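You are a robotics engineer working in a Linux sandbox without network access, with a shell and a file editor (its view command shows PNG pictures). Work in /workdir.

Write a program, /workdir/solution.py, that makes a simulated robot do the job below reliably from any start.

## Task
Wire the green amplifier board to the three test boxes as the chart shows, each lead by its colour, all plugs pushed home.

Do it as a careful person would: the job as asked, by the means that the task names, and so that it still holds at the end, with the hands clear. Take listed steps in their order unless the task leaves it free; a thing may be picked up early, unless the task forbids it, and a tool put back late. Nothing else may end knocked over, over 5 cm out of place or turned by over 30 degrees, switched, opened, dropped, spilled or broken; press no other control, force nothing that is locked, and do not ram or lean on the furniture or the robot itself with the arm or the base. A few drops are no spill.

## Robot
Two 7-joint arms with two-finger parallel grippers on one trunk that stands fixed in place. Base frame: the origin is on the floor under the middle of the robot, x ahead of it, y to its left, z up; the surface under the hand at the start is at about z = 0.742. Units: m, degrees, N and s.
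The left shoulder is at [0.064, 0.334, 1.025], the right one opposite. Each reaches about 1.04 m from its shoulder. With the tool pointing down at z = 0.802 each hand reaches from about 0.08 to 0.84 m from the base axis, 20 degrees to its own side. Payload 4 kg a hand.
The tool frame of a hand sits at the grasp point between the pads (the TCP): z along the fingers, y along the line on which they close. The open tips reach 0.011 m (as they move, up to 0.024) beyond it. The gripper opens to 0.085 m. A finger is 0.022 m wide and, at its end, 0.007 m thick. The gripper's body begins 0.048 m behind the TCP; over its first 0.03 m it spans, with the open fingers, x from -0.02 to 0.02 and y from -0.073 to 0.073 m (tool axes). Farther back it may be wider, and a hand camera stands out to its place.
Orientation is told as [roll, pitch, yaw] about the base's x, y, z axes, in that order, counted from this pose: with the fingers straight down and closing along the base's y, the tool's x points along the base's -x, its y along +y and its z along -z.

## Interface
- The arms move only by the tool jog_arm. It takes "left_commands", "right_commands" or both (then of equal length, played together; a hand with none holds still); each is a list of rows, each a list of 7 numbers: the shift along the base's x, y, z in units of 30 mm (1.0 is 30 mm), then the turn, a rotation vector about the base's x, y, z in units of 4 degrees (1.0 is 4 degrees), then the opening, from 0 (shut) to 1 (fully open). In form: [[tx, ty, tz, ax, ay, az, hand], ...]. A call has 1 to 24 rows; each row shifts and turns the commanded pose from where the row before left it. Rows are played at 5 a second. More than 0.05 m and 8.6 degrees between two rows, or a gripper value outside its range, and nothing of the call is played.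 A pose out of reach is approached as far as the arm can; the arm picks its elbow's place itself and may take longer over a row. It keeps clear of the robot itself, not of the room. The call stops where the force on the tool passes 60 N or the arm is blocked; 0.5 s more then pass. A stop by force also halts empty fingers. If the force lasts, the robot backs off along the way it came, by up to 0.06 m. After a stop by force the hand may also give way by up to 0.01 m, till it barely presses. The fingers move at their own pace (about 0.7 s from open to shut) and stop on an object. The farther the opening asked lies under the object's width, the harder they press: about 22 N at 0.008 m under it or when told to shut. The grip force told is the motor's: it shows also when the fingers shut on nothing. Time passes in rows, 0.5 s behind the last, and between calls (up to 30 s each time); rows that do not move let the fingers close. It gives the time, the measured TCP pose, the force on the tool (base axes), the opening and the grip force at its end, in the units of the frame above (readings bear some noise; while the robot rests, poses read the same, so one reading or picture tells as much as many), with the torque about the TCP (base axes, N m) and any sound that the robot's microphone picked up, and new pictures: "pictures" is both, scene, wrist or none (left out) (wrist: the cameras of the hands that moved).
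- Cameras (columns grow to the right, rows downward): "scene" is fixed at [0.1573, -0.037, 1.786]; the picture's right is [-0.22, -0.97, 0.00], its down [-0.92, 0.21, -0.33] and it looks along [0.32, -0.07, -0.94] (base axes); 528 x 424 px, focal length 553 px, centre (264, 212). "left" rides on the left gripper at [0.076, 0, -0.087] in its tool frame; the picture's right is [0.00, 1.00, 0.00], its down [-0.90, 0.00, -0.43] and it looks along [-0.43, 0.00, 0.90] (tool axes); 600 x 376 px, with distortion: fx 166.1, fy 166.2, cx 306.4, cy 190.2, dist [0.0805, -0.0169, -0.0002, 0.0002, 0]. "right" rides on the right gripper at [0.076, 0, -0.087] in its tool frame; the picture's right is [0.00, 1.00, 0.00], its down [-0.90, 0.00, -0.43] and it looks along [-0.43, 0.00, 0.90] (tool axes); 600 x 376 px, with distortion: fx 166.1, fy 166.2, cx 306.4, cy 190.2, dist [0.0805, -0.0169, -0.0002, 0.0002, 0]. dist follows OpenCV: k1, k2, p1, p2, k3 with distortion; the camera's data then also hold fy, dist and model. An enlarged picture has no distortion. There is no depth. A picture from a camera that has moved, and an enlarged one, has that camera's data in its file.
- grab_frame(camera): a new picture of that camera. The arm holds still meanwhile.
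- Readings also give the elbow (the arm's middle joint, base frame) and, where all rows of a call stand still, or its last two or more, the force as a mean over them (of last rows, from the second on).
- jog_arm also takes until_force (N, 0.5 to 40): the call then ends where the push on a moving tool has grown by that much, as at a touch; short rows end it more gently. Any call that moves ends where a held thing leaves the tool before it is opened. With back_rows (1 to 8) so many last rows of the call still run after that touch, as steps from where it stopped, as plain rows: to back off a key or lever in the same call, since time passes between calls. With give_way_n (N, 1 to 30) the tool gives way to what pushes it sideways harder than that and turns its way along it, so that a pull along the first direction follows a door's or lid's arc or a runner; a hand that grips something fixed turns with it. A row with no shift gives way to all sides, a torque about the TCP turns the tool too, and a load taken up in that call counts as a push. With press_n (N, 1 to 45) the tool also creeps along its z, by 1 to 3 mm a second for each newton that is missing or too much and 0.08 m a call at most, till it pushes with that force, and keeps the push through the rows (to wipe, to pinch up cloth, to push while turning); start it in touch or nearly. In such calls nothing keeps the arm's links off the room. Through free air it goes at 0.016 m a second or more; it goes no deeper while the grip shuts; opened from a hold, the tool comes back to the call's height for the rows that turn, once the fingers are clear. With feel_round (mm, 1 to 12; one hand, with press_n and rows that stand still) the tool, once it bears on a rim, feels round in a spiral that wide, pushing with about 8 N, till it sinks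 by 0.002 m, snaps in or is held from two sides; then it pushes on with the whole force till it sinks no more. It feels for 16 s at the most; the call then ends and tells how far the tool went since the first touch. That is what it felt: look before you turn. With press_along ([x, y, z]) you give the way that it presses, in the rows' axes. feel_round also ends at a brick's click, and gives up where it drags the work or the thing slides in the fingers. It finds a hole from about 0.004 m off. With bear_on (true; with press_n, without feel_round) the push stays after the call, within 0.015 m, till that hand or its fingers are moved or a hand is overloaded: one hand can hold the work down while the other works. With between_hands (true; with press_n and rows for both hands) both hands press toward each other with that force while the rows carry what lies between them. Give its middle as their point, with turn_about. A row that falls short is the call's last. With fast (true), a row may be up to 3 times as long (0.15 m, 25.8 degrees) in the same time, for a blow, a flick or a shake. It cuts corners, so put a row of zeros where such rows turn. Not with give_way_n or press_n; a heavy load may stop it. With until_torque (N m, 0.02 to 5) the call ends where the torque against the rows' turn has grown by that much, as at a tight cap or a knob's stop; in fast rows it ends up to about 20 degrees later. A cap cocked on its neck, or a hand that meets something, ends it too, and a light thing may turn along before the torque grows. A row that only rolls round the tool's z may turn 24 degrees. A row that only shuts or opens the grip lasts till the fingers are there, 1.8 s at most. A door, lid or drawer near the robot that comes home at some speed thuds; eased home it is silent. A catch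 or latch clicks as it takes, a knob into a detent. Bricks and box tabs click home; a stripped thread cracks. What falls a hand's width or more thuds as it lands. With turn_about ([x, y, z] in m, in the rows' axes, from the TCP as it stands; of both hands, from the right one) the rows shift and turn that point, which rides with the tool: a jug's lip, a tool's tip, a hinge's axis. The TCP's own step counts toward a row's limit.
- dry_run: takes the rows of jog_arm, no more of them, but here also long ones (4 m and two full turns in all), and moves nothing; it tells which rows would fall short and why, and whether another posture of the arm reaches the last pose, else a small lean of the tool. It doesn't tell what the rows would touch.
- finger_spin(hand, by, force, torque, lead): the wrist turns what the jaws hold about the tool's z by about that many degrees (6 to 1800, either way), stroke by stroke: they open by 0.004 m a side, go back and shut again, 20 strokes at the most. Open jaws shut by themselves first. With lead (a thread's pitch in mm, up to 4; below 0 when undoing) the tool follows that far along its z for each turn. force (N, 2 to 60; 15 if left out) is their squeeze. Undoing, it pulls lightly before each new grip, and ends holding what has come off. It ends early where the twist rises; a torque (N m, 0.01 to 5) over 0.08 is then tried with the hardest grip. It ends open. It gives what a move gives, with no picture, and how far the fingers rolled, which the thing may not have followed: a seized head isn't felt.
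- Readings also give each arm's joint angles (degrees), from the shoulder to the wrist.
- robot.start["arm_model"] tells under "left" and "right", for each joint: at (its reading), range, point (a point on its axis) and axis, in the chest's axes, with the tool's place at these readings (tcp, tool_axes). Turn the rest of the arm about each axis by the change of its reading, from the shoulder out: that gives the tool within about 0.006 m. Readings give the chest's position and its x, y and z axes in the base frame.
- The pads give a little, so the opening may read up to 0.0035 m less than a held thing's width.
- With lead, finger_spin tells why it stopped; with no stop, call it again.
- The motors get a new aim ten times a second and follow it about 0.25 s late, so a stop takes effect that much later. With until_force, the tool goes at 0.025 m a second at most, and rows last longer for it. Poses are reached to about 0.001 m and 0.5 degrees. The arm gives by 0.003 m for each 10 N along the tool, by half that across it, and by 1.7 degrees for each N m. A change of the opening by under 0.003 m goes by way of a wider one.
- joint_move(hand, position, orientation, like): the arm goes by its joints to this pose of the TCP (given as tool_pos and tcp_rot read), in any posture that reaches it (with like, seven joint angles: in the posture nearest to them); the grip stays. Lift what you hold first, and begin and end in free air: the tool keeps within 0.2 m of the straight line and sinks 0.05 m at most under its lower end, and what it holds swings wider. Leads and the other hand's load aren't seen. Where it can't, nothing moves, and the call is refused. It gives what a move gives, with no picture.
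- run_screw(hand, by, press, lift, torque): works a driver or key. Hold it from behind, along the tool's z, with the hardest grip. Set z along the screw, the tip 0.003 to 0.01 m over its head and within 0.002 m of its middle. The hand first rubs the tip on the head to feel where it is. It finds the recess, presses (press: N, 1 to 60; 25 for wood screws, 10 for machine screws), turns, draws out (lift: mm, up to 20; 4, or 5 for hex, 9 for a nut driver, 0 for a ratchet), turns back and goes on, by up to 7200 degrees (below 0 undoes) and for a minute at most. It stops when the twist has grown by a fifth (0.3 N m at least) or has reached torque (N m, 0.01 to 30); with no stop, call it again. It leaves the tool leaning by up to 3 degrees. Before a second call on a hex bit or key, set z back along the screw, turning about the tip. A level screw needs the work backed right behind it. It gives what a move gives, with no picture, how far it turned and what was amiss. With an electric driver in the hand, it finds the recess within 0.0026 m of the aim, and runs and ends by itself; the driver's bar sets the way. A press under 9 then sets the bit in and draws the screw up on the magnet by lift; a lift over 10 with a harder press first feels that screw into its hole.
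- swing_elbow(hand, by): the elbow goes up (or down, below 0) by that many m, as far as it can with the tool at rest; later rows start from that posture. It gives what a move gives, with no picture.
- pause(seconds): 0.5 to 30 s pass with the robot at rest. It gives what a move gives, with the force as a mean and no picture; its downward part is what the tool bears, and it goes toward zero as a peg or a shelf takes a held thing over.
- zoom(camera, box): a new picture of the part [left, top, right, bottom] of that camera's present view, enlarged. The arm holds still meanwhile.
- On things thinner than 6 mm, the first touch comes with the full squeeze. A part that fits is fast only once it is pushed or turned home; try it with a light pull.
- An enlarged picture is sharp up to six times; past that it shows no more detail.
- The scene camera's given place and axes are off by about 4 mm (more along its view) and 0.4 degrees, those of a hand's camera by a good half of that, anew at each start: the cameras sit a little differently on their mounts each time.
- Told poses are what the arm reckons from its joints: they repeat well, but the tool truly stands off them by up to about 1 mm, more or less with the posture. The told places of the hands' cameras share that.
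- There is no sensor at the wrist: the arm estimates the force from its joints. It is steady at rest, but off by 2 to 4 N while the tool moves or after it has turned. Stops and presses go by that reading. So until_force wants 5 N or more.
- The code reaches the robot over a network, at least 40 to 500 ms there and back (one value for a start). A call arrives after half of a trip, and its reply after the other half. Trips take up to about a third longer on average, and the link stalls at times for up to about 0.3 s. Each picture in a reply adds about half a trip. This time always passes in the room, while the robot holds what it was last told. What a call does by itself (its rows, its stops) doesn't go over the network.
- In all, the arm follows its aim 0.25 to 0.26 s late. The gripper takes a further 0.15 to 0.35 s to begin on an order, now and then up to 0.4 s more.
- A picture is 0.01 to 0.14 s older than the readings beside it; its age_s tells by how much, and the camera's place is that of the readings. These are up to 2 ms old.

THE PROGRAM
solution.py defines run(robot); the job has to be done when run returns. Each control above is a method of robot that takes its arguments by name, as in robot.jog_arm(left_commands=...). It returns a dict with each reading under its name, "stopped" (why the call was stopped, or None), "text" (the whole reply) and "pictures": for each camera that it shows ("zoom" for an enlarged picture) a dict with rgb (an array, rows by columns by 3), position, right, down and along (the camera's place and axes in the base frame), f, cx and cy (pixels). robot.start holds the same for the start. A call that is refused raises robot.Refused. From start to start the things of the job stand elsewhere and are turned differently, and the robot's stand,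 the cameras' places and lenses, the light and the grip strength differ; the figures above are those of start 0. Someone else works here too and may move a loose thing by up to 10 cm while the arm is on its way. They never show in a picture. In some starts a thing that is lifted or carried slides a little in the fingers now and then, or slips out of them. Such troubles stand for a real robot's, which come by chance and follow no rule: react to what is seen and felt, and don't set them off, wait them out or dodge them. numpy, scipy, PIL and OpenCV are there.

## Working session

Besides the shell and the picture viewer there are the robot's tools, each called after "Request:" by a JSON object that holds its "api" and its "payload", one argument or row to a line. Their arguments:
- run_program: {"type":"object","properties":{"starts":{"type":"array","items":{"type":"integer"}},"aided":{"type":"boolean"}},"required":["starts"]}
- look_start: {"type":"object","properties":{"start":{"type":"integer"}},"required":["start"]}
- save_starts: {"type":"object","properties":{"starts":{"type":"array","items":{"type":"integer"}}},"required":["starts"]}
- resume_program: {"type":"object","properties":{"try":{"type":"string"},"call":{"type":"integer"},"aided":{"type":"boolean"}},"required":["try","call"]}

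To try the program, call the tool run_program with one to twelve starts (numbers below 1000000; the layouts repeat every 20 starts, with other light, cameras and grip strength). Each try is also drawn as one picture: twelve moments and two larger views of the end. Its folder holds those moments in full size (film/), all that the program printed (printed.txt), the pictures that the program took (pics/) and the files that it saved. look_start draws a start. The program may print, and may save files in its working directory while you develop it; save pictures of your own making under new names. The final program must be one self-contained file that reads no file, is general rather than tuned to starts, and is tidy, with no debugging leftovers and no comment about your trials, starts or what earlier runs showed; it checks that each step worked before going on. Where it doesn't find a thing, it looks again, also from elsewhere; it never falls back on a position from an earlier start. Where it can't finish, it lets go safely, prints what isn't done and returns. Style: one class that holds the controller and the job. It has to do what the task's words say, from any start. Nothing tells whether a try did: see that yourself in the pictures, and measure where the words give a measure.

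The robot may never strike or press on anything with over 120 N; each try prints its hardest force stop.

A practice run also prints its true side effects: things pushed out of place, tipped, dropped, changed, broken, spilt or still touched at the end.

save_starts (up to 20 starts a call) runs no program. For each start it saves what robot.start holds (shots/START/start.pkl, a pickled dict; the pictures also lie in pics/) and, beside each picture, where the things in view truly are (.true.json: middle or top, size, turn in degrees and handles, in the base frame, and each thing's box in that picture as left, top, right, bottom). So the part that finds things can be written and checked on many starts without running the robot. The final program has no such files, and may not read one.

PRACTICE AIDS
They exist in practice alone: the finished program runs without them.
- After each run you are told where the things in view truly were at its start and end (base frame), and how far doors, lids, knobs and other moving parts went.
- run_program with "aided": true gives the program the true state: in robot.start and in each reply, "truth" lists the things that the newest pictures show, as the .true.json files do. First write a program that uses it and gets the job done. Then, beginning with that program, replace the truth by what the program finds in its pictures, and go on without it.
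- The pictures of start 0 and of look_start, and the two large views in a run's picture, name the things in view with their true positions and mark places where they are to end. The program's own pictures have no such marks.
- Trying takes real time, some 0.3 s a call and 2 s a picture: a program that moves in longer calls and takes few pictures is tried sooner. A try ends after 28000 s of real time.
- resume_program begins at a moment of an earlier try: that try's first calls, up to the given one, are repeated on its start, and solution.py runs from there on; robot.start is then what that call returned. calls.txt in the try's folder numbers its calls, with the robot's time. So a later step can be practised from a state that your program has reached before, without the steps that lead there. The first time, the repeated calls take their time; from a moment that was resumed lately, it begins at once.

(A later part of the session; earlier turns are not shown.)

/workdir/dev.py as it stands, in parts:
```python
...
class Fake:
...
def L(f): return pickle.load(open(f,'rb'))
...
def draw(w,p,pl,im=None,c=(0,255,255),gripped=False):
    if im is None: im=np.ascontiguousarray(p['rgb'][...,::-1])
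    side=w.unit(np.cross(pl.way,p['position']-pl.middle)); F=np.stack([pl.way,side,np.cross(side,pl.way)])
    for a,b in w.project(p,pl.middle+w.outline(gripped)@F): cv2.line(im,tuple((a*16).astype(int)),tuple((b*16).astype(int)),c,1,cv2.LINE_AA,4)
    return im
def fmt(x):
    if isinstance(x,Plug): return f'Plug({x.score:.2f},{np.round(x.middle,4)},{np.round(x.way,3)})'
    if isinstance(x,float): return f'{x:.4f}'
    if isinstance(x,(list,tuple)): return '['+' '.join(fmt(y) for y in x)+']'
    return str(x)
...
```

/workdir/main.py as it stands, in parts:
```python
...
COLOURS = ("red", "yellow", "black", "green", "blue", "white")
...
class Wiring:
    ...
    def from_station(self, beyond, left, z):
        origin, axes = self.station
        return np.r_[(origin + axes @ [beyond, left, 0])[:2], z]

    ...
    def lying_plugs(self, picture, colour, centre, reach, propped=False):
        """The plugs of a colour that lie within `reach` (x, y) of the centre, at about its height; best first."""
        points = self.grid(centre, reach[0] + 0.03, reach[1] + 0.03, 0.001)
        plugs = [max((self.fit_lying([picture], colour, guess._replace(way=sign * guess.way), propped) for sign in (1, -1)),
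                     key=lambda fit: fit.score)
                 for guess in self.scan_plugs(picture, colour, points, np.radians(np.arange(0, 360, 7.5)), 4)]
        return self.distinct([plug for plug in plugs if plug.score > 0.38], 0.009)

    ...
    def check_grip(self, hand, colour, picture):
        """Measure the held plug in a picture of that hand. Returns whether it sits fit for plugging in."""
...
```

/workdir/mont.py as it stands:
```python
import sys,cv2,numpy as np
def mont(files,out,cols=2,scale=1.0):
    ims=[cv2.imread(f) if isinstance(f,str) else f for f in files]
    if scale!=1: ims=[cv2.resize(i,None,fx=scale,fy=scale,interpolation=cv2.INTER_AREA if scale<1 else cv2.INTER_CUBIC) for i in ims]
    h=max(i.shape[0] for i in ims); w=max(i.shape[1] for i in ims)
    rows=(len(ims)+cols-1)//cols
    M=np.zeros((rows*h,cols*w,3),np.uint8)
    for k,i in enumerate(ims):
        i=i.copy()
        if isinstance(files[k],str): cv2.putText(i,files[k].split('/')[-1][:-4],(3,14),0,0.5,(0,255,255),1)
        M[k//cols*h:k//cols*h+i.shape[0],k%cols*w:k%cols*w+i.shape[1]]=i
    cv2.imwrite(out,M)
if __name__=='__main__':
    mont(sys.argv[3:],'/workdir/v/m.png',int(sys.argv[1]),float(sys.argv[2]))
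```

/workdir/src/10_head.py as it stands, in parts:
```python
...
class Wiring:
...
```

```bash
cd /workdir; export OMP_NUM_THREADS=1; cat > t_pr.py <<'EOF'
from dev import *
import glob
from mont import mont
w=Wiring(Fake(0)); ims=[]
def go(d,fs,col):
    for f in fs:
        p=L(f); st=L(d+f'/state{p["call"]:04d}.pk'); w.station=st['station']
        T=[(t['centre'],t.get('tilt')) for t in p['state'].get('truth',[]) if t['name']==col+' plug']
        # centre of the picture on the table
        ray=p['along']+(300-p['cx'])/p['f']*p['right']+(188-p['cy'])/p['f']*p['down']; c=p['position']+ray*(0.748-p['position'][2])/ray[2]
        c=min([w.from_station(b,l,0.748) for b in(-.11,.11) for l in(.3,0,-.26)],key=lambda x:np.linalg.norm(x-c))
        for propped in(False,True):
            t0=time.time(); P=w.lying_plugs(p,col,c,(0.11,0.15),propped)
            print(f[-24:],propped,fmt(P),f'{time.time()-t0:.1f}',T if propped else '')
        im=p['rgb'][...,::-1].copy()
        for pl in P: draw(w,p,pl,im)
        ims.append(im)
d='runs/017_start2'; fs=[f for f in sorted(glob.glob(d+'/p*red_look_over.pkl')) if L(f)['call']>152][:6]
go(d,fs,'red'); go(d,fs,'white')
mont(ims,'v/m.png',4,0.75)
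EOF
python3 t_pr.py | cut -c1-330
```

```text
2/p051_red_look_over.pkl False [] 0.1 
2/p051_red_look_over.pkl True [] 0.0 [([0.518, 0.087, 0.758], 57), ([0.525, 0.147, 0.754], 67)]
2/p052_red_look_over.pkl False [] 3.8 
2/p052_red_look_over.pkl True [Plug(0.52,[0.5263 0.0893 0.7492],[0.426 0.794 0.433]) Plug(0.46,[0.5264 0.1471 0.7483],[-0.895 -0.271  0.355])] 3.8 [([0.518, 0.087, 0.758], 57), ([0.525, 0.147, 0.754], 67)]
2/p053_red_look_over.pkl False [] 0.0 
2/p053_red_look_over.pkl True [] 0.0 [([0.518, 0.087, 0.758], 57), ([0.525, 0.147, 0.754], 67)]
2/p054_red_look_over.pkl False [] 3.8 
2/p054_red_look_over.pkl True [Plug(0.51,[0.5263 0.0896 0.7496],[0.408 0.795 0.449])] 3.8 [([0.518, 0.087, 0.758], 57), ([0.525, 0.147, 0.754], 67)]
2/p055_red_look_over.pkl False [] 0.0 
2/p055_red_look_over.pkl True [] 0.0 [([0.518, 0.087, 0.758], 57), ([0.525, 0.147, 0.754], 67)]
2/p056_red_look_over.pkl False [] 0.0 
2/p056_red_look_over.pkl True [] 0.0 [([0.518, 0.087, 0.758], 57), ([0.525, 0.147, 0.754], 67)]
2/p051_red_look_over.pkl False [] 3.3 
2/p051_red_look_over.pkl True [] 2.9 []
2/p052_red_look_over.pkl False [] 2.8 
2/p052_red_look_over.pkl True [] 2.9 []
2/p053_red_look_over.pkl False [] 3.1 
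2/p053_red_look_over.pkl True [] 3.6 []
2/p054_red_look_over.pkl False [] 4.3 
2/p054_red_look_over.pkl True [] 4.5 []
2/p055_red_look_over.pkl False [Plug(0.62,[ 0.4701 -0.4212  0.748 ],[ 0.999 -0.042  0.   ]) Plug(0.52,[ 0.4684 -0.4575  0.748 ],[ 0.999 -0.034  0.   ])] 4.5 
2/p055_red_look_over.pkl True [Plug(0.65,[ 0.4738 -0.4231  0.7402],[ 0.995 -0.017  0.096]) Plug(0.54,[ 0.473  -0.4609  0.7385],[ 0.997 -0.006  0.078])] 4.6 []
2/p056_red_look_over.pkl False [Plug(0.61,[ 0.47   -0.4212  0.748 ],[ 0.999 -0.037  0.   ]) Plug(0.52,[ 0.4685 -0.4576  0.748 ],[ 1.    -0.029  0.   ])] 4.6 
2/p056_red_look_over.pkl True [Plug(0.64,[ 0.4757 -0.4244  0.7362],[ 0.992 -0.01   0.127]) Plug(0.54,[ 0.4724 -0.4607  0.7394],[ 0.997 -0.003  0.073])] 4.7 []
```

```bash
cd /workdir; export OMP_NUM_THREADS=1; cat > t_gr.py <<'EOF'
from dev import *
import glob
class G(Wiring):
    def note(s,*a): s.out=a
    def gap(s,h): return 0.012
w=G(Fake(0))
for d in sorted(glob.glob(sys.argv[1])):
    for f in sorted(glob.glob(d+'/p*_take_hanging.pkl')):
        p=L(f); col={c[:3]:c for c in COLOURS}[f.split('_')[-3]]; st=L(d+f'/state{p["call"]:04d}.pk')
        if col not in sys.argv[2]: continue
        w.state.update(p['state']); w.in_hand=dict(st['in_hand']); w.check_grip(p['cam'],col,p); a=w.out
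        print(d[-2:],f[-25:-17],a[1][0],f'{a[2]:.2f}',(a[3]-a[8]).round(4)*1000,f'lean {a[5]:.0f} out {a[6]*1000:.0f}',end=' | ')
EOF
python3 t_gr.py 'runs/017*' white,black
```

```text
t0 p040_bla r 0.67 [ 0.1 -0.   0.7] lean 36 out 9 | t0 p043_bla l 0.64 [-1.   0.1  1. ] lean 36 out 7 | t0 p118_whi r 0.45 [ 1.1  0.4 -0.2] lean 36 out 8 | t0 p121_whi l 0.28 [-1.   0.6 -1. ] lean 40 out 6 | t0 p129_whi l 0.40 [-0.6  0.2  0.7] lean 37 out 8 | t0 p134_whi l 0.41 [-1.7 -0.   1.8] lean 46 out 8 | 14 p070_bla r 0.64 [ 0.5  0.9 -1.2] lean 37 out 8 | 14 p073_bla l 0.66 [-0.6  0.6  2.1] lean 37 out 8 | 14 p171_whi r 0.32 [-0.9  0.9  2. ] lean 35 out 9 | 14 p187_whi r 0.34 [-0.2  1.  -1.6] lean 35 out 6 | t2 p229_bla r 0.68 [-0.3  0.6  0.4] lean 36 out 7 | t2 p232_bla l 0.67 [-0.1  0.5  1.4] lean 37 out 8 | t9 p089_bla r 0.68 [-0.6  0.1  0.7] lean 36 out 8 | t9 p092_bla l 0.68 [ 0.3  0.2 -2.8] lean 35 out 6 | 
```

```bash
cd /workdir && ls && wc -l src/*.py && cat src/10_head.py src/20_motion.py src/25_places.py
```

```text
__pycache__
build.py
dev.py
e1.py
ed.py
lib0.py
main.py
mont.py
old
pics
runs
shots
solution.py
src
start0
t1.py
t2.py
t3.py
t4.py
t5.py
t_a.py
t_b.py
t_chart.py
t_des.py
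t_dim.py
t_dim2.py
t_gr.py
t_hang.py
t_kin.py
t_lie.py
t_lie2.py
t_pr.py
t_ring.py
t_st.py
t_top.py
v
   51 src/10_head.py
  237 src/20_motion.py
   18 src/25_places.py
   68 src/30_camera.py
  115 src/40_survey.py
   44 src/45_chart.py
  180 src/50_plugs.py
  133 src/60_pick.py
  154 src/70_take.py
  150 src/80_plug.py
   80 src/90_job.py
 1230 total
from collections import Counter, namedtuple
from itertools import islice, product

import cv2
import numpy as np
from scipy.optimize import least_squares, linear_sum_assignment
from scipy.spatial.transform import Rotation

HANDS = ("left", "right")
OTHER = {"left": "right", "right": "left"}
UP = np.array([0.0, 0.0, 1.0])
FINGERS_DOWN = np.diag([-1.0, 1.0, -1.0])

# Sizes of the things, m.
TABLE_Z = 0.742
BOARD_HEIGHT, BOX_HEIGHT = 0.035, 0.055
PITCH = 0.038
PIN, BODY, TAIL = 0.017, 0.030, 0.010
PIN_RADIUS, BODY_RADIUS, CABLE_RADIUS = 0.002, 0.00595, 0.0016

# The leads' colours, and how bright their lines on the chart are against its paper (red, green, blue).
COLOURS = ("red", "yellow", "black", "green", "blue", "white")
CHART_INKS = np.array([(0.91, 0.3, 0.29), (0.99, 0.85, 0.28), (0.26, 0.27, 0.28),
                       (0.26, 0.62, 0.37), (0.24, 0.41, 0.8), (1.0, 1.0, 1.0)])

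# How the hands lean while they hold a plug upright, degrees.
LEAN = 35.0
SIDE = {"left": 1.0, "right": -1.0}

# A plug as it is seen: how well it fits, the middle of its body, and its axis from the pin to the cable.
Plug = namedtuple("Plug", "score middle way")


class Wiring:
    def __init__(self, robot):
        self.robot = robot
        self.start = robot.start
        self.state = dict(robot.start)
        self.random = np.random.default_rng(0)
        self.opening = {hand: min(1.0, self.gap(hand) / 0.085) for hand in HANDS}
        self.chain = {hand: self.read_chain(hand) for hand in HANDS}
        self.mount = {hand: np.zeros(6) for hand in HANDS}  # how far each camera sits off its told place
        self.station = None  # middle and axes of the board's row of sockets
        self.wall_y = -0.47
        self.sockets = {}
        self.overview = []
        self.tried_grips = []
        self.holds = {hand: None for hand in HANDS}  # None, "across", "askew" or "upright"
        self.in_hand = {}  # the held plug's middle and axis in the tool frame
        self.snapped = False

    # ------------------------------------------------------------------ readings

    def pose(self, hand):
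        turn = Rotation.from_euler("xyz", self.state[hand + "_tcp_rot"], degrees=True)
        return np.array(self.state[hand + "_tool_pos"]), turn.as_matrix() @ FINGERS_DOWN

    def joints(self, hand):
        return np.radians(self.state[hand + "_joint angles"])

    def gap(self, hand):
        return self.state[hand + "_finger_gap"]

    def force(self, hand):
        return np.array(self.state[hand + "_contact_force"])

    def call(self, control, **arguments):
        try:
            reply = getattr(self.robot, control)(**arguments)
        except self.robot.Refused as refusal:
            return {"stopped": f"refused: {refusal}"}
        self.state.update(reply)
        self.snapped |= "snap" in (reply.get("heard") or "")
        for hand in HANDS:
            if self.gap(hand) < 0.008:
                self.holds[hand] = None
        return reply

    # ------------------------------------------------------------------ arm model

    @staticmethod
    def attitude(heading, lean=0.0):
        """Tool axes with the fingers leaning toward `heading` and the camera on the near, lower side."""
        return Rotation.from_euler("yz", [-lean, heading], degrees=True).as_matrix() @ FINGERS_DOWN

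    def read_chain(self, hand):
        model = self.state["arm_model"][hand]
        axes, origin = np.array(self.state["chest axes"]).T, np.array(self.state["chest position"])
        joint_axes = np.array(model["axis"]) @ axes.T
        joint_axes /= np.linalg.norm(joint_axes, axis=1, keepdims=True)
        cross = np.array([np.cross(np.eye(3), axis) for axis in joint_axes])
        return dict(at=np.radians(model["at"]), range=np.radians(model["range"]), axes=joint_axes,
                    cross=cross, cross2=cross @ cross, points=np.array(model["point"]) @ axes.T + origin,
                    tcp=axes @ model["tcp"] + origin,
                    tool=Rotation.from_matrix(axes @ np.array(model["tool_axes"]).T).as_matrix())

    def forward(self, hand, q):
        """Tool position, tool axes, joint points and Jacobian at the joint angles q."""
        chain = self.chain[hand]
        change = (q - chain["at"])[:, None, None]
        turns = np.eye(3) + np.sin(change) * chain["cross"] + (1 - np.cos(change)) * chain["cross2"]
        turn, shift = np.eye(3), np.zeros(3)
        points, axes = np.empty((7, 3)), np.empty((7, 3))
        for i in range(7):
            points[i], axes[i] = turn @ chain["points"][i] + shift, turn @ chain["axes"][i]
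            turn = turn @ turns[i]
            shift = points[i] - turn @ chain["points"][i]
        tcp = turn @ chain["tcp"] + shift
        return tcp, turn @ chain["tool"], points, np.vstack([np.cross(axes, tcp - points).T, axes.T])

    def inverse(self, hand, q, position, axes, steps=25):
        """The joint angles for a pose that lie nearest to q, or None."""
        q = np.array(q, float)
        for _ in range(steps):
            tcp, tool, _, jacobian = self.forward(hand, q)
            error = np.r_[position - tcp, cv2.Rodrigues(axes @ tool.T)[0].ravel()]
            if np.abs(error).max() < 2e-4:
                return q
            step = jacobian.T @ np.linalg.solve(jacobian @ jacobian.T + 2e-5 * np.eye(6), error)
            q += step * min(1.0, 0.3 / np.abs(step).max())
        return None

    def spheres(self, hand, q):
        """Centres and radii of spheres that cover the arm."""
        tcp, tool, points, _ = self.forward(hand, q)
        links = np.vstack([np.linspace(points[1], points[3], 7), np.linspace(points[3], points[5], 6)[1:]])
        parts = np.array([[0, 0, -0.25, 0.048], [0, 0, -0.19, 0.048], [0, 0, -0.14, 0.048],
                          [-0.005, 0, -0.085, 0.048], [0.076, 0, -0.09, 0.025],
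                          [0.06, 0.03, -0.14, 0.025], [0.06, -0.03, -0.14, 0.025],
                          [0, 0.05, -0.064, 0.018], [0, -0.05, -0.064, 0.018],
                          [0, 0.026, -0.02, 0.02], [0, -0.026, -0.02, 0.02], [0, 0, 0, 0.022]])
        return (np.vstack([links, tcp + parts[:, :3] @ tool.T]),
                np.r_[np.full(len(links), 0.055), parts[:, 3]])

    def clearance(self, hand, q, other_q=None):
        """Least distance of the arm from the side wall, the chart and the other arm."""
        centres, radii = self.spheres(hand, q)
        others, other_radii = self.spheres(OTHER[hand], self.joints(OTHER[hand]) if other_q is None else other_q)
        apart = np.linalg.norm(centres[:, None] - others, axis=2) - radii[:, None] - other_radii
        room = min((centres[:, 1] - radii).min() - self.wall_y, apart.min() - 0.015)
        if self.station is not None:
            local = self.to_station(centres)
            front = (0.25 - local[:, 0]) * 0.88 + (centres[:, 2] - TABLE_Z) * 0.47
            outside = np.maximum.reduce([front, np.abs(local[:, 1]) - 0.23, centres[:, 2] - TABLE_Z - 0.29])
            room = min(room, (outside - radii).min())
        return room

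    def slack(self, hand, q):
        """Least distance of a joint from its limits, radians."""
        limits = self.chain[hand]["range"]
        return min((q - limits[:, 0]).min(), (limits[:, 1] - q).min())

    def discomfort(self, hand, q):
        """Low for a posture with the elbow up, the wrist bent, and room all round."""
        limits = self.chain[hand]["range"]
        near_limit = np.maximum(0, (0.5, 0.3, 0.5, 0.3, 0.5, 0.5, 0.5) - np.minimum(q - limits[:, 0], limits[:, 1] - q))
        return (8 * (near_limit ** 2).sum() + 0.3 * q[2] ** 2 + max(0, 0.6 - q[5]) ** 2
                + 600 * max(0, 0.06 - self.clearance(hand, q)) ** 2)

    def postures(self, hand, position, axes):
        """The postures that reach a pose within the joints' limits, the most comfortable first."""
        wrist = position - 0.31 * axes[:, 2] - self.chain[hand]["points"][1]
        azimuth = np.arctan2(wrist[1], wrist[0]) * np.sign(self.chain[hand]["axes"][0, 2])
        seeds = [np.array([azimuth, 0.6, 0, 1.5, 0, 0.9, roll]) for roll in (0, 1.6, -1.6, 3.1)]
        seed = min(seeds, key=lambda q: -np.trace(self.forward(hand, q)[1].T @ axes))
        first = self.inverse(hand, seed, position, axes, 80)
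        if first is None:
            return []
        family = [first]
        for sign in (1, -1):
            q, way = first, sign * np.eye(7)[2]
            for _ in range(18):
                null = np.linalg.svd(self.forward(hand, q)[3])[2][-1]
                way = null * np.sign(null @ way)
                q = self.inverse(hand, q + 0.22 * way, position, axes)
                if q is None:
                    break
                family.append(q)
        family += [q * [1, 1, 1, 1, 1, -1, 1] + [0, 0, 0, 0, np.pi, 0, np.pi] for q in family if q[5] < 0]
        family = [(q + np.pi) % (2 * np.pi) - np.pi for q in family]
        family = [q for q in family if self.slack(hand, q) > 0.08]
        return sorted(family, key=lambda q: self.discomfort(hand, q))

    @staticmethod
    def between(start, end, count):
        """`count` evenly spaced poses after `start`, up to `end`."""
        turn = Rotation.from_matrix(end[1] @ start[1].T).as_rotvec()
        return [(start[0] + t * (end[0] - start[0]), Rotation.from_rotvec(t * turn).as_matrix() @ start[1])
                for t in np.arange(1, count + 1) / count]

    @staticmethod
    def rows_needed(start, end, step):
        angle = Rotation.from_matrix(end[1] @ start[1].T).magnitude()
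        return int(max(1, np.ceil(np.linalg.norm(end[0] - start[0]) / step), np.ceil(angle / np.radians(7))))

    def follow(self, hand, q, end):
        """The posture in which a straight move from q to the pose `end` arrives, or None if it is unsafe."""
        start = self.forward(hand, q)[:2]
        least = min(0.005, self.clearance(hand, q) - 0.002)
        tightest = min(0.04, self.slack(hand, q) - 0.01)
        for position, axes in self.between(start, end, self.rows_needed(start, end, 0.03)):
            q = self.inverse(hand, q, position, axes)
            if q is None or self.slack(hand, q) < tightest or self.clearance(hand, q) < least:
                return None
        return q

    def sweep_is_clear(self, hand, q, lowest):
        """Whether the arm can go by its joints from where it is to q, with the tool above `lowest`."""
        start = self.joints(hand)
        least = min(0.005, self.clearance(hand, start) - 0.002)
        return all(self.clearance(hand, on_way) >= least and self.forward(hand, on_way)[0][2] > lowest
                   for on_way in np.linspace(start, q, 16))

    # ------------------------------------------------------------------ moves

    def jog(self, goals, step=0.035, **options):
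        """Move one or both hands straight to their goals, {hand: (position, axes)}. Returns whether they got there."""
        starts = {hand: self.pose(hand) for hand in goals}
        count = max(self.rows_needed(starts[hand], goals[hand], step) for hand in goals)
        rows = {}
        for hand, (position, axes) in goals.items():
            turn = Rotation.from_matrix(axes @ starts[hand][1].T).as_rotvec(degrees=True)
            row = np.r_[(position - starts[hand][0]) / 0.03, turn / 4] / count
            rows[hand] = [[*row.tolist(), self.opening[hand]]] * count
        for first in range(0, count, 24):
            commands = {hand + "_commands": rows[hand][first:first + 24] for hand in goals}
            if self.call("jog_arm", **commands, **options)["stopped"]:
                return False
        return all(np.linalg.norm(self.pose(hand)[0] - goals[hand][0]) < 0.008 for hand in goals)

    def carry(self, goals, step, **options):
        """Like jog, for moves with a lead in the hands: in stages, between which an elbow that has sunk is raised."""
        count = max(self.rows_needed(self.pose(hand), goals[hand], step) for hand in goals) // 7 + 1
        for poses in zip(*(self.between(self.pose(hand), goals[hand], count) for hand in goals)):
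            for hand, pose in zip(goals, poses):
                ahead = self.follow(hand, self.joints(hand), pose)
                tight = ahead is None or abs(ahead[2]) > 0.55 or ahead[5] < 0.3 or self.clearance(hand, ahead) < 0.035
                if tight and abs(self.joints(hand)[2]) > 0.15:
                    self.call("swing_elbow", hand=hand, by=0.2)
            if not self.jog(dict(zip(goals, poses)), step, **options):
                return False
        return True

    def shift(self, hand, by, **options):
        position, axes = self.pose(hand)
        return self.jog({hand: (position + by, axes)}, **options)

    def rise(self, hand, height, **options):
        """Go straight up, if need be, till the tool is this high over the table."""
        missing = TABLE_Z + height - self.pose(hand)[0][2]
        return missing < 0.005 or self.shift(hand, missing * UP, **options)

    def steps(self, hand, shifts, **options):
        """Play the shifts as the rows of one call."""
        rows = [[*(np.array(shift) / 0.03).tolist(), 0, 0, 0, self.opening[hand]] for shift in shifts]
        self.call("jog_arm", **{hand + "_commands": rows}, **options)

    def swing(self, hand, position, axes, q):
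        """Go by the joints to a pose, into the posture q."""
        orientation = Rotation.from_matrix(axes @ FINGERS_DOWN).as_euler("xyz", degrees=True)
        return not self.call("joint_move", hand=hand, position=position.tolist(), orientation=orientation.tolist(),
                             like=np.degrees(q).tolist())["stopped"]

    def travel(self, hand, position, axes, step=0.035):
        """Bring a hand through free air to a pose and into a good posture. Returns whether it is there."""
        position = np.array(position, float)
        lowest = min(position[2], self.pose(hand)[0][2]) - 0.04
        straight = self.follow(hand, self.joints(hand), (position, axes))
        worst = np.inf if straight is None else self.discomfort(hand, straight)
        if worst > 0.2:
            better = (q for q in self.postures(hand, position, axes)[:12]
                      if self.discomfort(hand, q) < worst - 0.12 and self.sweep_is_clear(hand, q, lowest))
            start = self.joints(hand)
            for q in islice(better, 3):
                if self.swing(hand, position, axes, q):
                    return True
                if np.abs(self.joints(hand) - start).max() > 0.02:
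                    return False
        return straight is not None and self.jog({hand: (position, axes)}, step)

    def grip(self, hand, width):
        """Open or shut the fingers toward `width`; returns the gap they reach."""
        self.opening[hand] = float(np.clip(width / 0.085, 0, 1))
        if width > 0:
            self.holds[hand] = None
        self.steps(hand, np.zeros((1, 3)))
        return self.gap(hand)


    def azimuth(self, hand, position):
        """The direction from the hand's shoulder to a place, degrees."""
        offset = position - self.chain[hand]["points"][1]
        return np.degrees(np.arctan2(offset[1], offset[0]))

    def easy(self, hand, position, lean, roll=0):
        """An attitude at this place that keeps the wrist well within its range."""
        return self.attitude(self.azimuth(hand, position) + 33 + roll, lean)

    def park(self, hand):
        """Raise a hand to its own side, out of the other's way."""
        position = np.array([0.46, 0.38, 1.1] if hand == "left" else [0.44, self.wall_y + 0.16, 1.17])
        if np.linalg.norm(self.pose(hand)[0] - position) < 0.01:
            return True
        self.rise(hand, 0.19)
        return self.travel(hand, position, self.easy(hand, position, 15))
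```

```bash
cd /workdir && cat src/30_camera.py src/40_survey.py src/45_chart.py
```

```text
    # ------------------------------------------------------------------ cameras

    @staticmethod
    def project(picture, points):
        """Pixels of base-frame points."""
        offset = np.asarray(points) - picture["position"]
        depth = np.maximum(offset @ picture["along"], 1e-3)
        x, y = offset @ picture["right"] / depth, offset @ picture["down"] / depth
        if picture.get("dist") is not None:
            square = np.minimum(x * x + y * y, 4.0)
            scale = 1 + picture["dist"][0] * square + picture["dist"][1] * square ** 2
            x, y = x * scale, y * scale
        return np.stack([x * picture["f"] + picture["cx"], y * picture["f"] + picture["cy"]], axis=-1)

    def sample(self, picture, points, image=None):
        """What the picture shows at base-frame points (rows x columns x 3), and where it shows anything."""
        pixels = self.project(picture, points).astype(np.float32)
        height, width = picture["rgb"].shape[:2]
        inside = ((pixels >= 0) & (pixels <= (width - 1, height - 1))).all(axis=-1)
        image = picture["rgb"].astype(np.float32) if image is None else image
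        return cv2.remap(image, pixels[..., 0], pixels[..., 1], cv2.INTER_LINEAR, None, cv2.BORDER_REPLICATE), inside

    def camera(self, hand):
        """The hand camera's data at the hand's present pose."""
        first = self.start["pictures"][hand]
        turn = Rotation.from_euler("xyz", self.start[hand + "_tcp_rot"], degrees=True)
        position, axes = self.pose(hand)
        turn = axes @ (turn.as_matrix() @ FINGERS_DOWN).T
        view = dict(first, position=position + turn @ (first["position"] - self.start[hand + "_tool_pos"]))
        view.update({name: turn @ first[name] for name in ("right", "down", "along")})
        return view

    @staticmethod
    def remounted(picture, error):
        """The picture with its camera shifted and turned by `error`, given in the camera's axes."""
        axes = np.array([picture["right"], picture["down"], picture["along"]]).T
        right, down, along = (axes @ cv2.Rodrigues(error[3:])[0]).T
        return dict(picture, position=picture["position"] + axes @ error[:3], right=right, down=down, along=along)

    def look(self, hand, centre, reach):
        """An enlarged picture of the space within `reach` (m, along x, y, z) of the centre."""
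        corners = centre + np.array(np.meshgrid(*[[-1, 1]] * 3)).reshape(3, -1).T * reach
        view = self.camera(hand)
        pixels = self.project(view, corners)
        size = np.array(view["rgb"].shape[1::-1])
        low, high = np.clip(pixels.min(axis=0), 0, size), np.clip(pixels.max(axis=0), 0, size)
        half = size * np.clip(((high - low) / size).max(), 1 / 6, 0.75) / 2
        middle = np.clip((low + high) / 2, half, size - half)
        box = [int(round(value)) for value in (*(middle - half), *(middle + half))]
        return self.remounted(self.call("zoom", camera=hand, box=box)["pictures"]["zoom"], self.mount[hand])

    @staticmethod
    def grid(centre, half_x, half_y, cell):
        """Points of a level plane round the centre; rows run along x, columns along y."""
        xs = np.arange(-round(half_x / cell), round(half_x / cell) + 1) * cell
        ys = np.arange(-round(half_y / cell), round(half_y / cell) + 1) * cell
        x, y = np.meshgrid(xs, ys, indexing="ij")
        return np.asarray(centre) + np.stack([x, y, 0 * x], axis=-1)

    def to_station(self, points):
        """Base-frame points as (beyond the board's row of sockets, left of its middle)."""
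        origin, axes = self.station
        return (np.asarray(points) - origin) @ axes[:, :2]

    def from_station(self, beyond, left, z):
        origin, axes = self.station
        return np.r_[(origin + axes @ [beyond, left, 0])[:2], z]

    # ------------------------------------------------------------------ finding the sockets

    def find_board(self, picture):
        """Look for a row of six gold rings on green; returns (score, middle of the row, its turn)."""
        cell = 0.002
        points = self.grid((0.52, -0.08, TABLE_Z + BOARD_HEIGHT), 0.25, 0.36, cell)
        top, inside = self.sample(picture, points)
        red, green = np.log(top[..., 0] + 8), np.log(top[..., 1] + 8)
        disc = cv2.getStructuringElement(cv2.MORPH_ELLIPSE, (7, 7)).astype(np.float32)
        around = cv2.getStructuringElement(cv2.MORPH_ELLIPSE, (17, 17)).astype(np.float32)
        around[2:15, 2:15] *= 1 - cv2.getStructuringElement(cv2.MORPH_ELLIPSE, (13, 13))
        brighter = cv2.filter2D(red, -1, disc / disc.sum()) - cv2.filter2D(red, -1, around / around.sum())
        greener = cv2.filter2D(green - red, -1, around / around.sum())
        ring = np.clip(np.minimum(brighter, greener), 0, 0.6) * inside
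        best = (0.0, None, 0.0)
        for turn in np.radians(np.arange(-20, 20.1, 1.0)):
            way = np.array([np.cos(turn), -np.sin(turn)]) * PITCH / cell
            row = sum(cv2.warpAffine(ring, np.c_[np.eye(2), (i - 2.5) * way], ring.shape[::-1]) for i in range(6)) / 6
            peak = np.unravel_index(row.argmax(), row.shape)
            if row[peak] > best[0]:
                best = (row[peak], points[peak], turn)
        return best

    def ring_scores(self, picture, centre, reach, cell):
        """How well each point of a level patch fits the middle of a socket's ring and hole."""
        margin = round(0.011 / cell)
        points = self.grid(centre, reach[0] + margin * cell, reach[1] + margin * cell, cell)
        top, inside = self.sample(picture, points)
        top = cv2.GaussianBlur(np.sqrt(top), (0, 0), 0.0003 / cell)
        gx, gy = cv2.Sobel(top, cv2.CV_32F, 0, 1), cv2.Sobel(top, cv2.CV_32F, 1, 0)
        along, across = (gx * gx - gy * gy).sum(axis=2), 2 * (gx * gy).sum(axis=2)
        strength = (gx * gx + gy * gy).sum(axis=2) + (0.002 * 8 / 0.0003 * cell * 2) ** 2 * 150
        x, y = self.grid((0, 0, 0), margin * cell, margin * cell, cell).transpose(2, 0, 1)[:2]
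        radius, angle = np.hypot(x, y), np.arctan2(y, x)
        ring = 0.0085 if centre[2] < TABLE_Z + (BOARD_HEIGHT + BOX_HEIGHT) / 2 else 0.0080
        outer, inner = np.exp(-((radius - ring) / 0.0007) ** 2), np.exp(-((radius - 0.0025) / 0.0007) ** 2)
        weight = 0.6 * outer / outer.sum() + 0.4 * inner / inner.sum()
        score = (cv2.filter2D(along / strength * inside, -1, weight * np.cos(2 * angle))
                 + cv2.filter2D(across / strength * inside, -1, weight * np.sin(2 * angle)))
        return score[margin:-margin, margin:-margin], points[margin:-margin, margin:-margin]

    def find_ring(self, picture, centre, reach):
        """The middle of the socket within `reach` of the centre, at the centre's height, and its score."""
        score, points = self.ring_scores(picture, centre, (reach, reach), 0.0003)
        peak = np.maximum(score - 0.9 * score.max(), 0)
        if not peak.any():
            return centre, 0.0
        return (points * peak[..., None]).sum(axis=(0, 1)) / peak.sum(), float(score.max())

    def locate_station(self):
        """Find the board and with it the frame of the work place."""
        for x, y in ((0.52, -0.05), (0.45, 0.1), (0.5, -0.15), (0.6, 0.0)):
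            if not self.travel("left", (x, y, 1.0), self.attitude(0, 12)):
                continue
            score, middle, turn = self.find_board(self.look("left", np.array([x + 0.03, y - 0.05, 0.78]), (0.17, 0.2, 0)))
            if score > 0.35:
                self.station = (middle, Rotation.from_euler("z", turn).as_matrix())
                self.wall_y = middle[1] - 0.403
                return True
        return False

    def rings_in_view(self, picture):
        """The sockets that a picture shows, {(row, index): (point, score)}; the index counts from the left."""
        seen = {}
        for i in range(6):
            guess = self.from_station(0, (2.5 - i) * PITCH, TABLE_Z + BOARD_HEIGHT)
            seen["board", i] = self.find_ring(picture, guess, 0.012)
        for box in range(3):
            guess = self.from_station(0.072, (1 - box) * 0.095, TABLE_Z + BOX_HEIGHT)
            cell = 0.0006
            score, points = self.ring_scores(picture, guess, (0.03, 0.025 + PITCH / 2), cell)
            pair = cv2.dilate(score, np.ones((7, 3)))
            half = round(PITCH / 2 / cell)
            pair = pair[:, 2 * half:] + pair[:, :-2 * half]
            middle = points[:, half:-half][np.unravel_index(pair.argmax(), pair.shape)]
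            for side in range(2):
                seen["box", 2 * box + side] = self.find_ring(picture, middle + (0, (0.5 - side) * PITCH, 0), 0.006)
        return {name: point for name, (point, score) in seen.items() if score > 0.55}

    def survey(self):
        """Measure the twelve sockets from several sides, and with them how the hands' cameras sit on their mounts."""
        middle = self.from_station(0.035, 0, TABLE_Z + 0.045)
        sights = []
        for hand in HANDS:
            self.park(OTHER[hand])
            for roll, lean, ahead, height in ((33, LEAN, 0.0, 0.14), (33, 0, 0.03, 0.17), (115, 0, 0.05, 0.17),
                                              (200, 0, 0.04, 0.15), (60, 20, 0.01, 0.19)):
                axes = self.attitude(self.azimuth(hand, middle) + roll, lean)
                if self.travel(hand, middle + height * UP - ahead * self.unit(axes[:, 0] * (1, 1, 0)), axes):
                    picture = self.look(hand, middle, (0.05, 0.135, 0))
                    sights += [(hand, picture, *ring) for ring in self.rings_in_view(picture).items()]
        names = sorted({sight[2] for sight in sights})
        if len(names) < 12:
            return False
        first = np.array([np.median([sight[3] for sight in sights if sight[2] == name], axis=0) for name in names])
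        leeway = np.tile([0.0025] * 3 + [0.004] * 3, 2)

        def places(values):
            return first + np.c_[values[14:].reshape(12, 2), np.repeat(values[12:14], 6)]

        def misfits(values):
            points, errors = places(values), [values[:12] / leeway, values[12:14] / 0.001]
            for hand, picture, name, point in sights:
                view = self.remounted(picture, values[6 * HANDS.index(hand):][:6])
                pixels = self.project(view, points[names.index(name)]) - self.project(picture, point)
                errors.append(pixels * np.linalg.norm(point - picture["position"]) / picture["f"] / 0.0012)
            return np.concatenate(errors)

        values = least_squares(misfits, np.zeros(38), loss="soft_l1", x_scale=0.001, max_nfev=15).x
        self.note("calibration", values[:14] * 1000, len(sights), np.percentile(np.abs(misfits(values)[14:]) * 1.2, [50, 90, 100]))
        for hand, error in zip(HANDS, values[:12].reshape(2, 6)):
            self.mount[hand] = self.mount[hand] + error
        self.sockets = dict(zip(names, places(values)))
        return True

    # ------------------------------------------------------------------ reading the chart

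    def wiring_in_view(self, picture):
        """The leads that a picture of the chart shows, as (colour, board index, box index), or None."""
        green = cv2.morphologyEx((self.likeness(picture, "green") > 0.5).astype(np.uint8), cv2.MORPH_OPEN, np.ones((9, 9)))
        contours = cv2.findContours(green, cv2.RETR_EXTERNAL, cv2.CHAIN_APPROX_NONE)[0]
        for contour in sorted(contours, key=cv2.contourArea, reverse=True)[:2]:
            edge = contour[:, 0].astype(np.float32)
            corners = np.float32([edge[np.argmax(edge @ way)] for way in ((1, -1), (-1, -1), (-1, 1), (1, 1))])
            warp = cv2.getPerspectiveTransform(np.float32([(-0.5, 0), (0.5, 0), (0.5, 1), (-0.5, 1)]), corners)
            image = cv2.medianBlur(picture["rgb"], 3).astype(np.float32) + 6

            def tones(places):
                pixels = cv2.perspectiveTransform(np.float32([places]), warp)
                return np.log(cv2.remap(image, pixels, None, cv2.INTER_LINEAR, None, cv2.BORDER_REPLICATE)[0])

            paper = np.median(tones([(u, v) for u in (-0.54, 0.54) for v in (0.2, 0.5, 0.8)]), axis=0)

            def unlikeness(places):
                errors = (tones(places) - paper)[:, None] - np.log(CHART_INKS)
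                return np.linalg.norm(errors - 0.4 * errors.mean(axis=2, keepdims=True), axis=2)

            board = np.array([((i - 2.5) * 0.153, 0.78) for i in range(6)])
            boxes = np.array([((i // 2 - 1) * 0.368 + (i % 2 - 0.5) * 0.153, 1.42) for i in range(6)])
            ends = list(zip(*(linear_sum_assignment(unlikeness(dots).T)[1] for dots in (board, boxes))))
            drawn = [np.any([unlikeness(np.linspace(board[start], boxes[end], 30) + (aside, 0)).argmin(axis=1) == ink
                             for aside in (-0.008, -0.004, 0, 0.004, 0.008)], axis=0).mean()
                     for ink, (start, end) in enumerate(ends)]
            self.note("chart", drawn)
            if min(drawn) > 0.6:
                return [(colour, int(start), int(end)) for colour, (start, end) in zip(COLOURS, ends)]
        return None

    def read_chart(self):
        """Look at the chart that stands behind the boxes; returns its leads, or None."""
        self.park("right")
        for beyond, left, height, widen in ((0.08, 0.02, 0.3, 1), (0.05, 0.06, 0.33, 1.3), (0.06, -0.03, 0.27, 1.3), (0, 0, 0.33, 1.7)):
            if self.travel("left", self.from_station(beyond, left, TABLE_Z + height), self.attitude(0, LEAN)):
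                picture = self.look("left", self.from_station(0.315, 0, TABLE_Z + 0.1), widen * np.array([0.045, 0.2, 0.085]))
                leads = self.wiring_in_view(picture)
                if leads:
                    return leads
        return None
```

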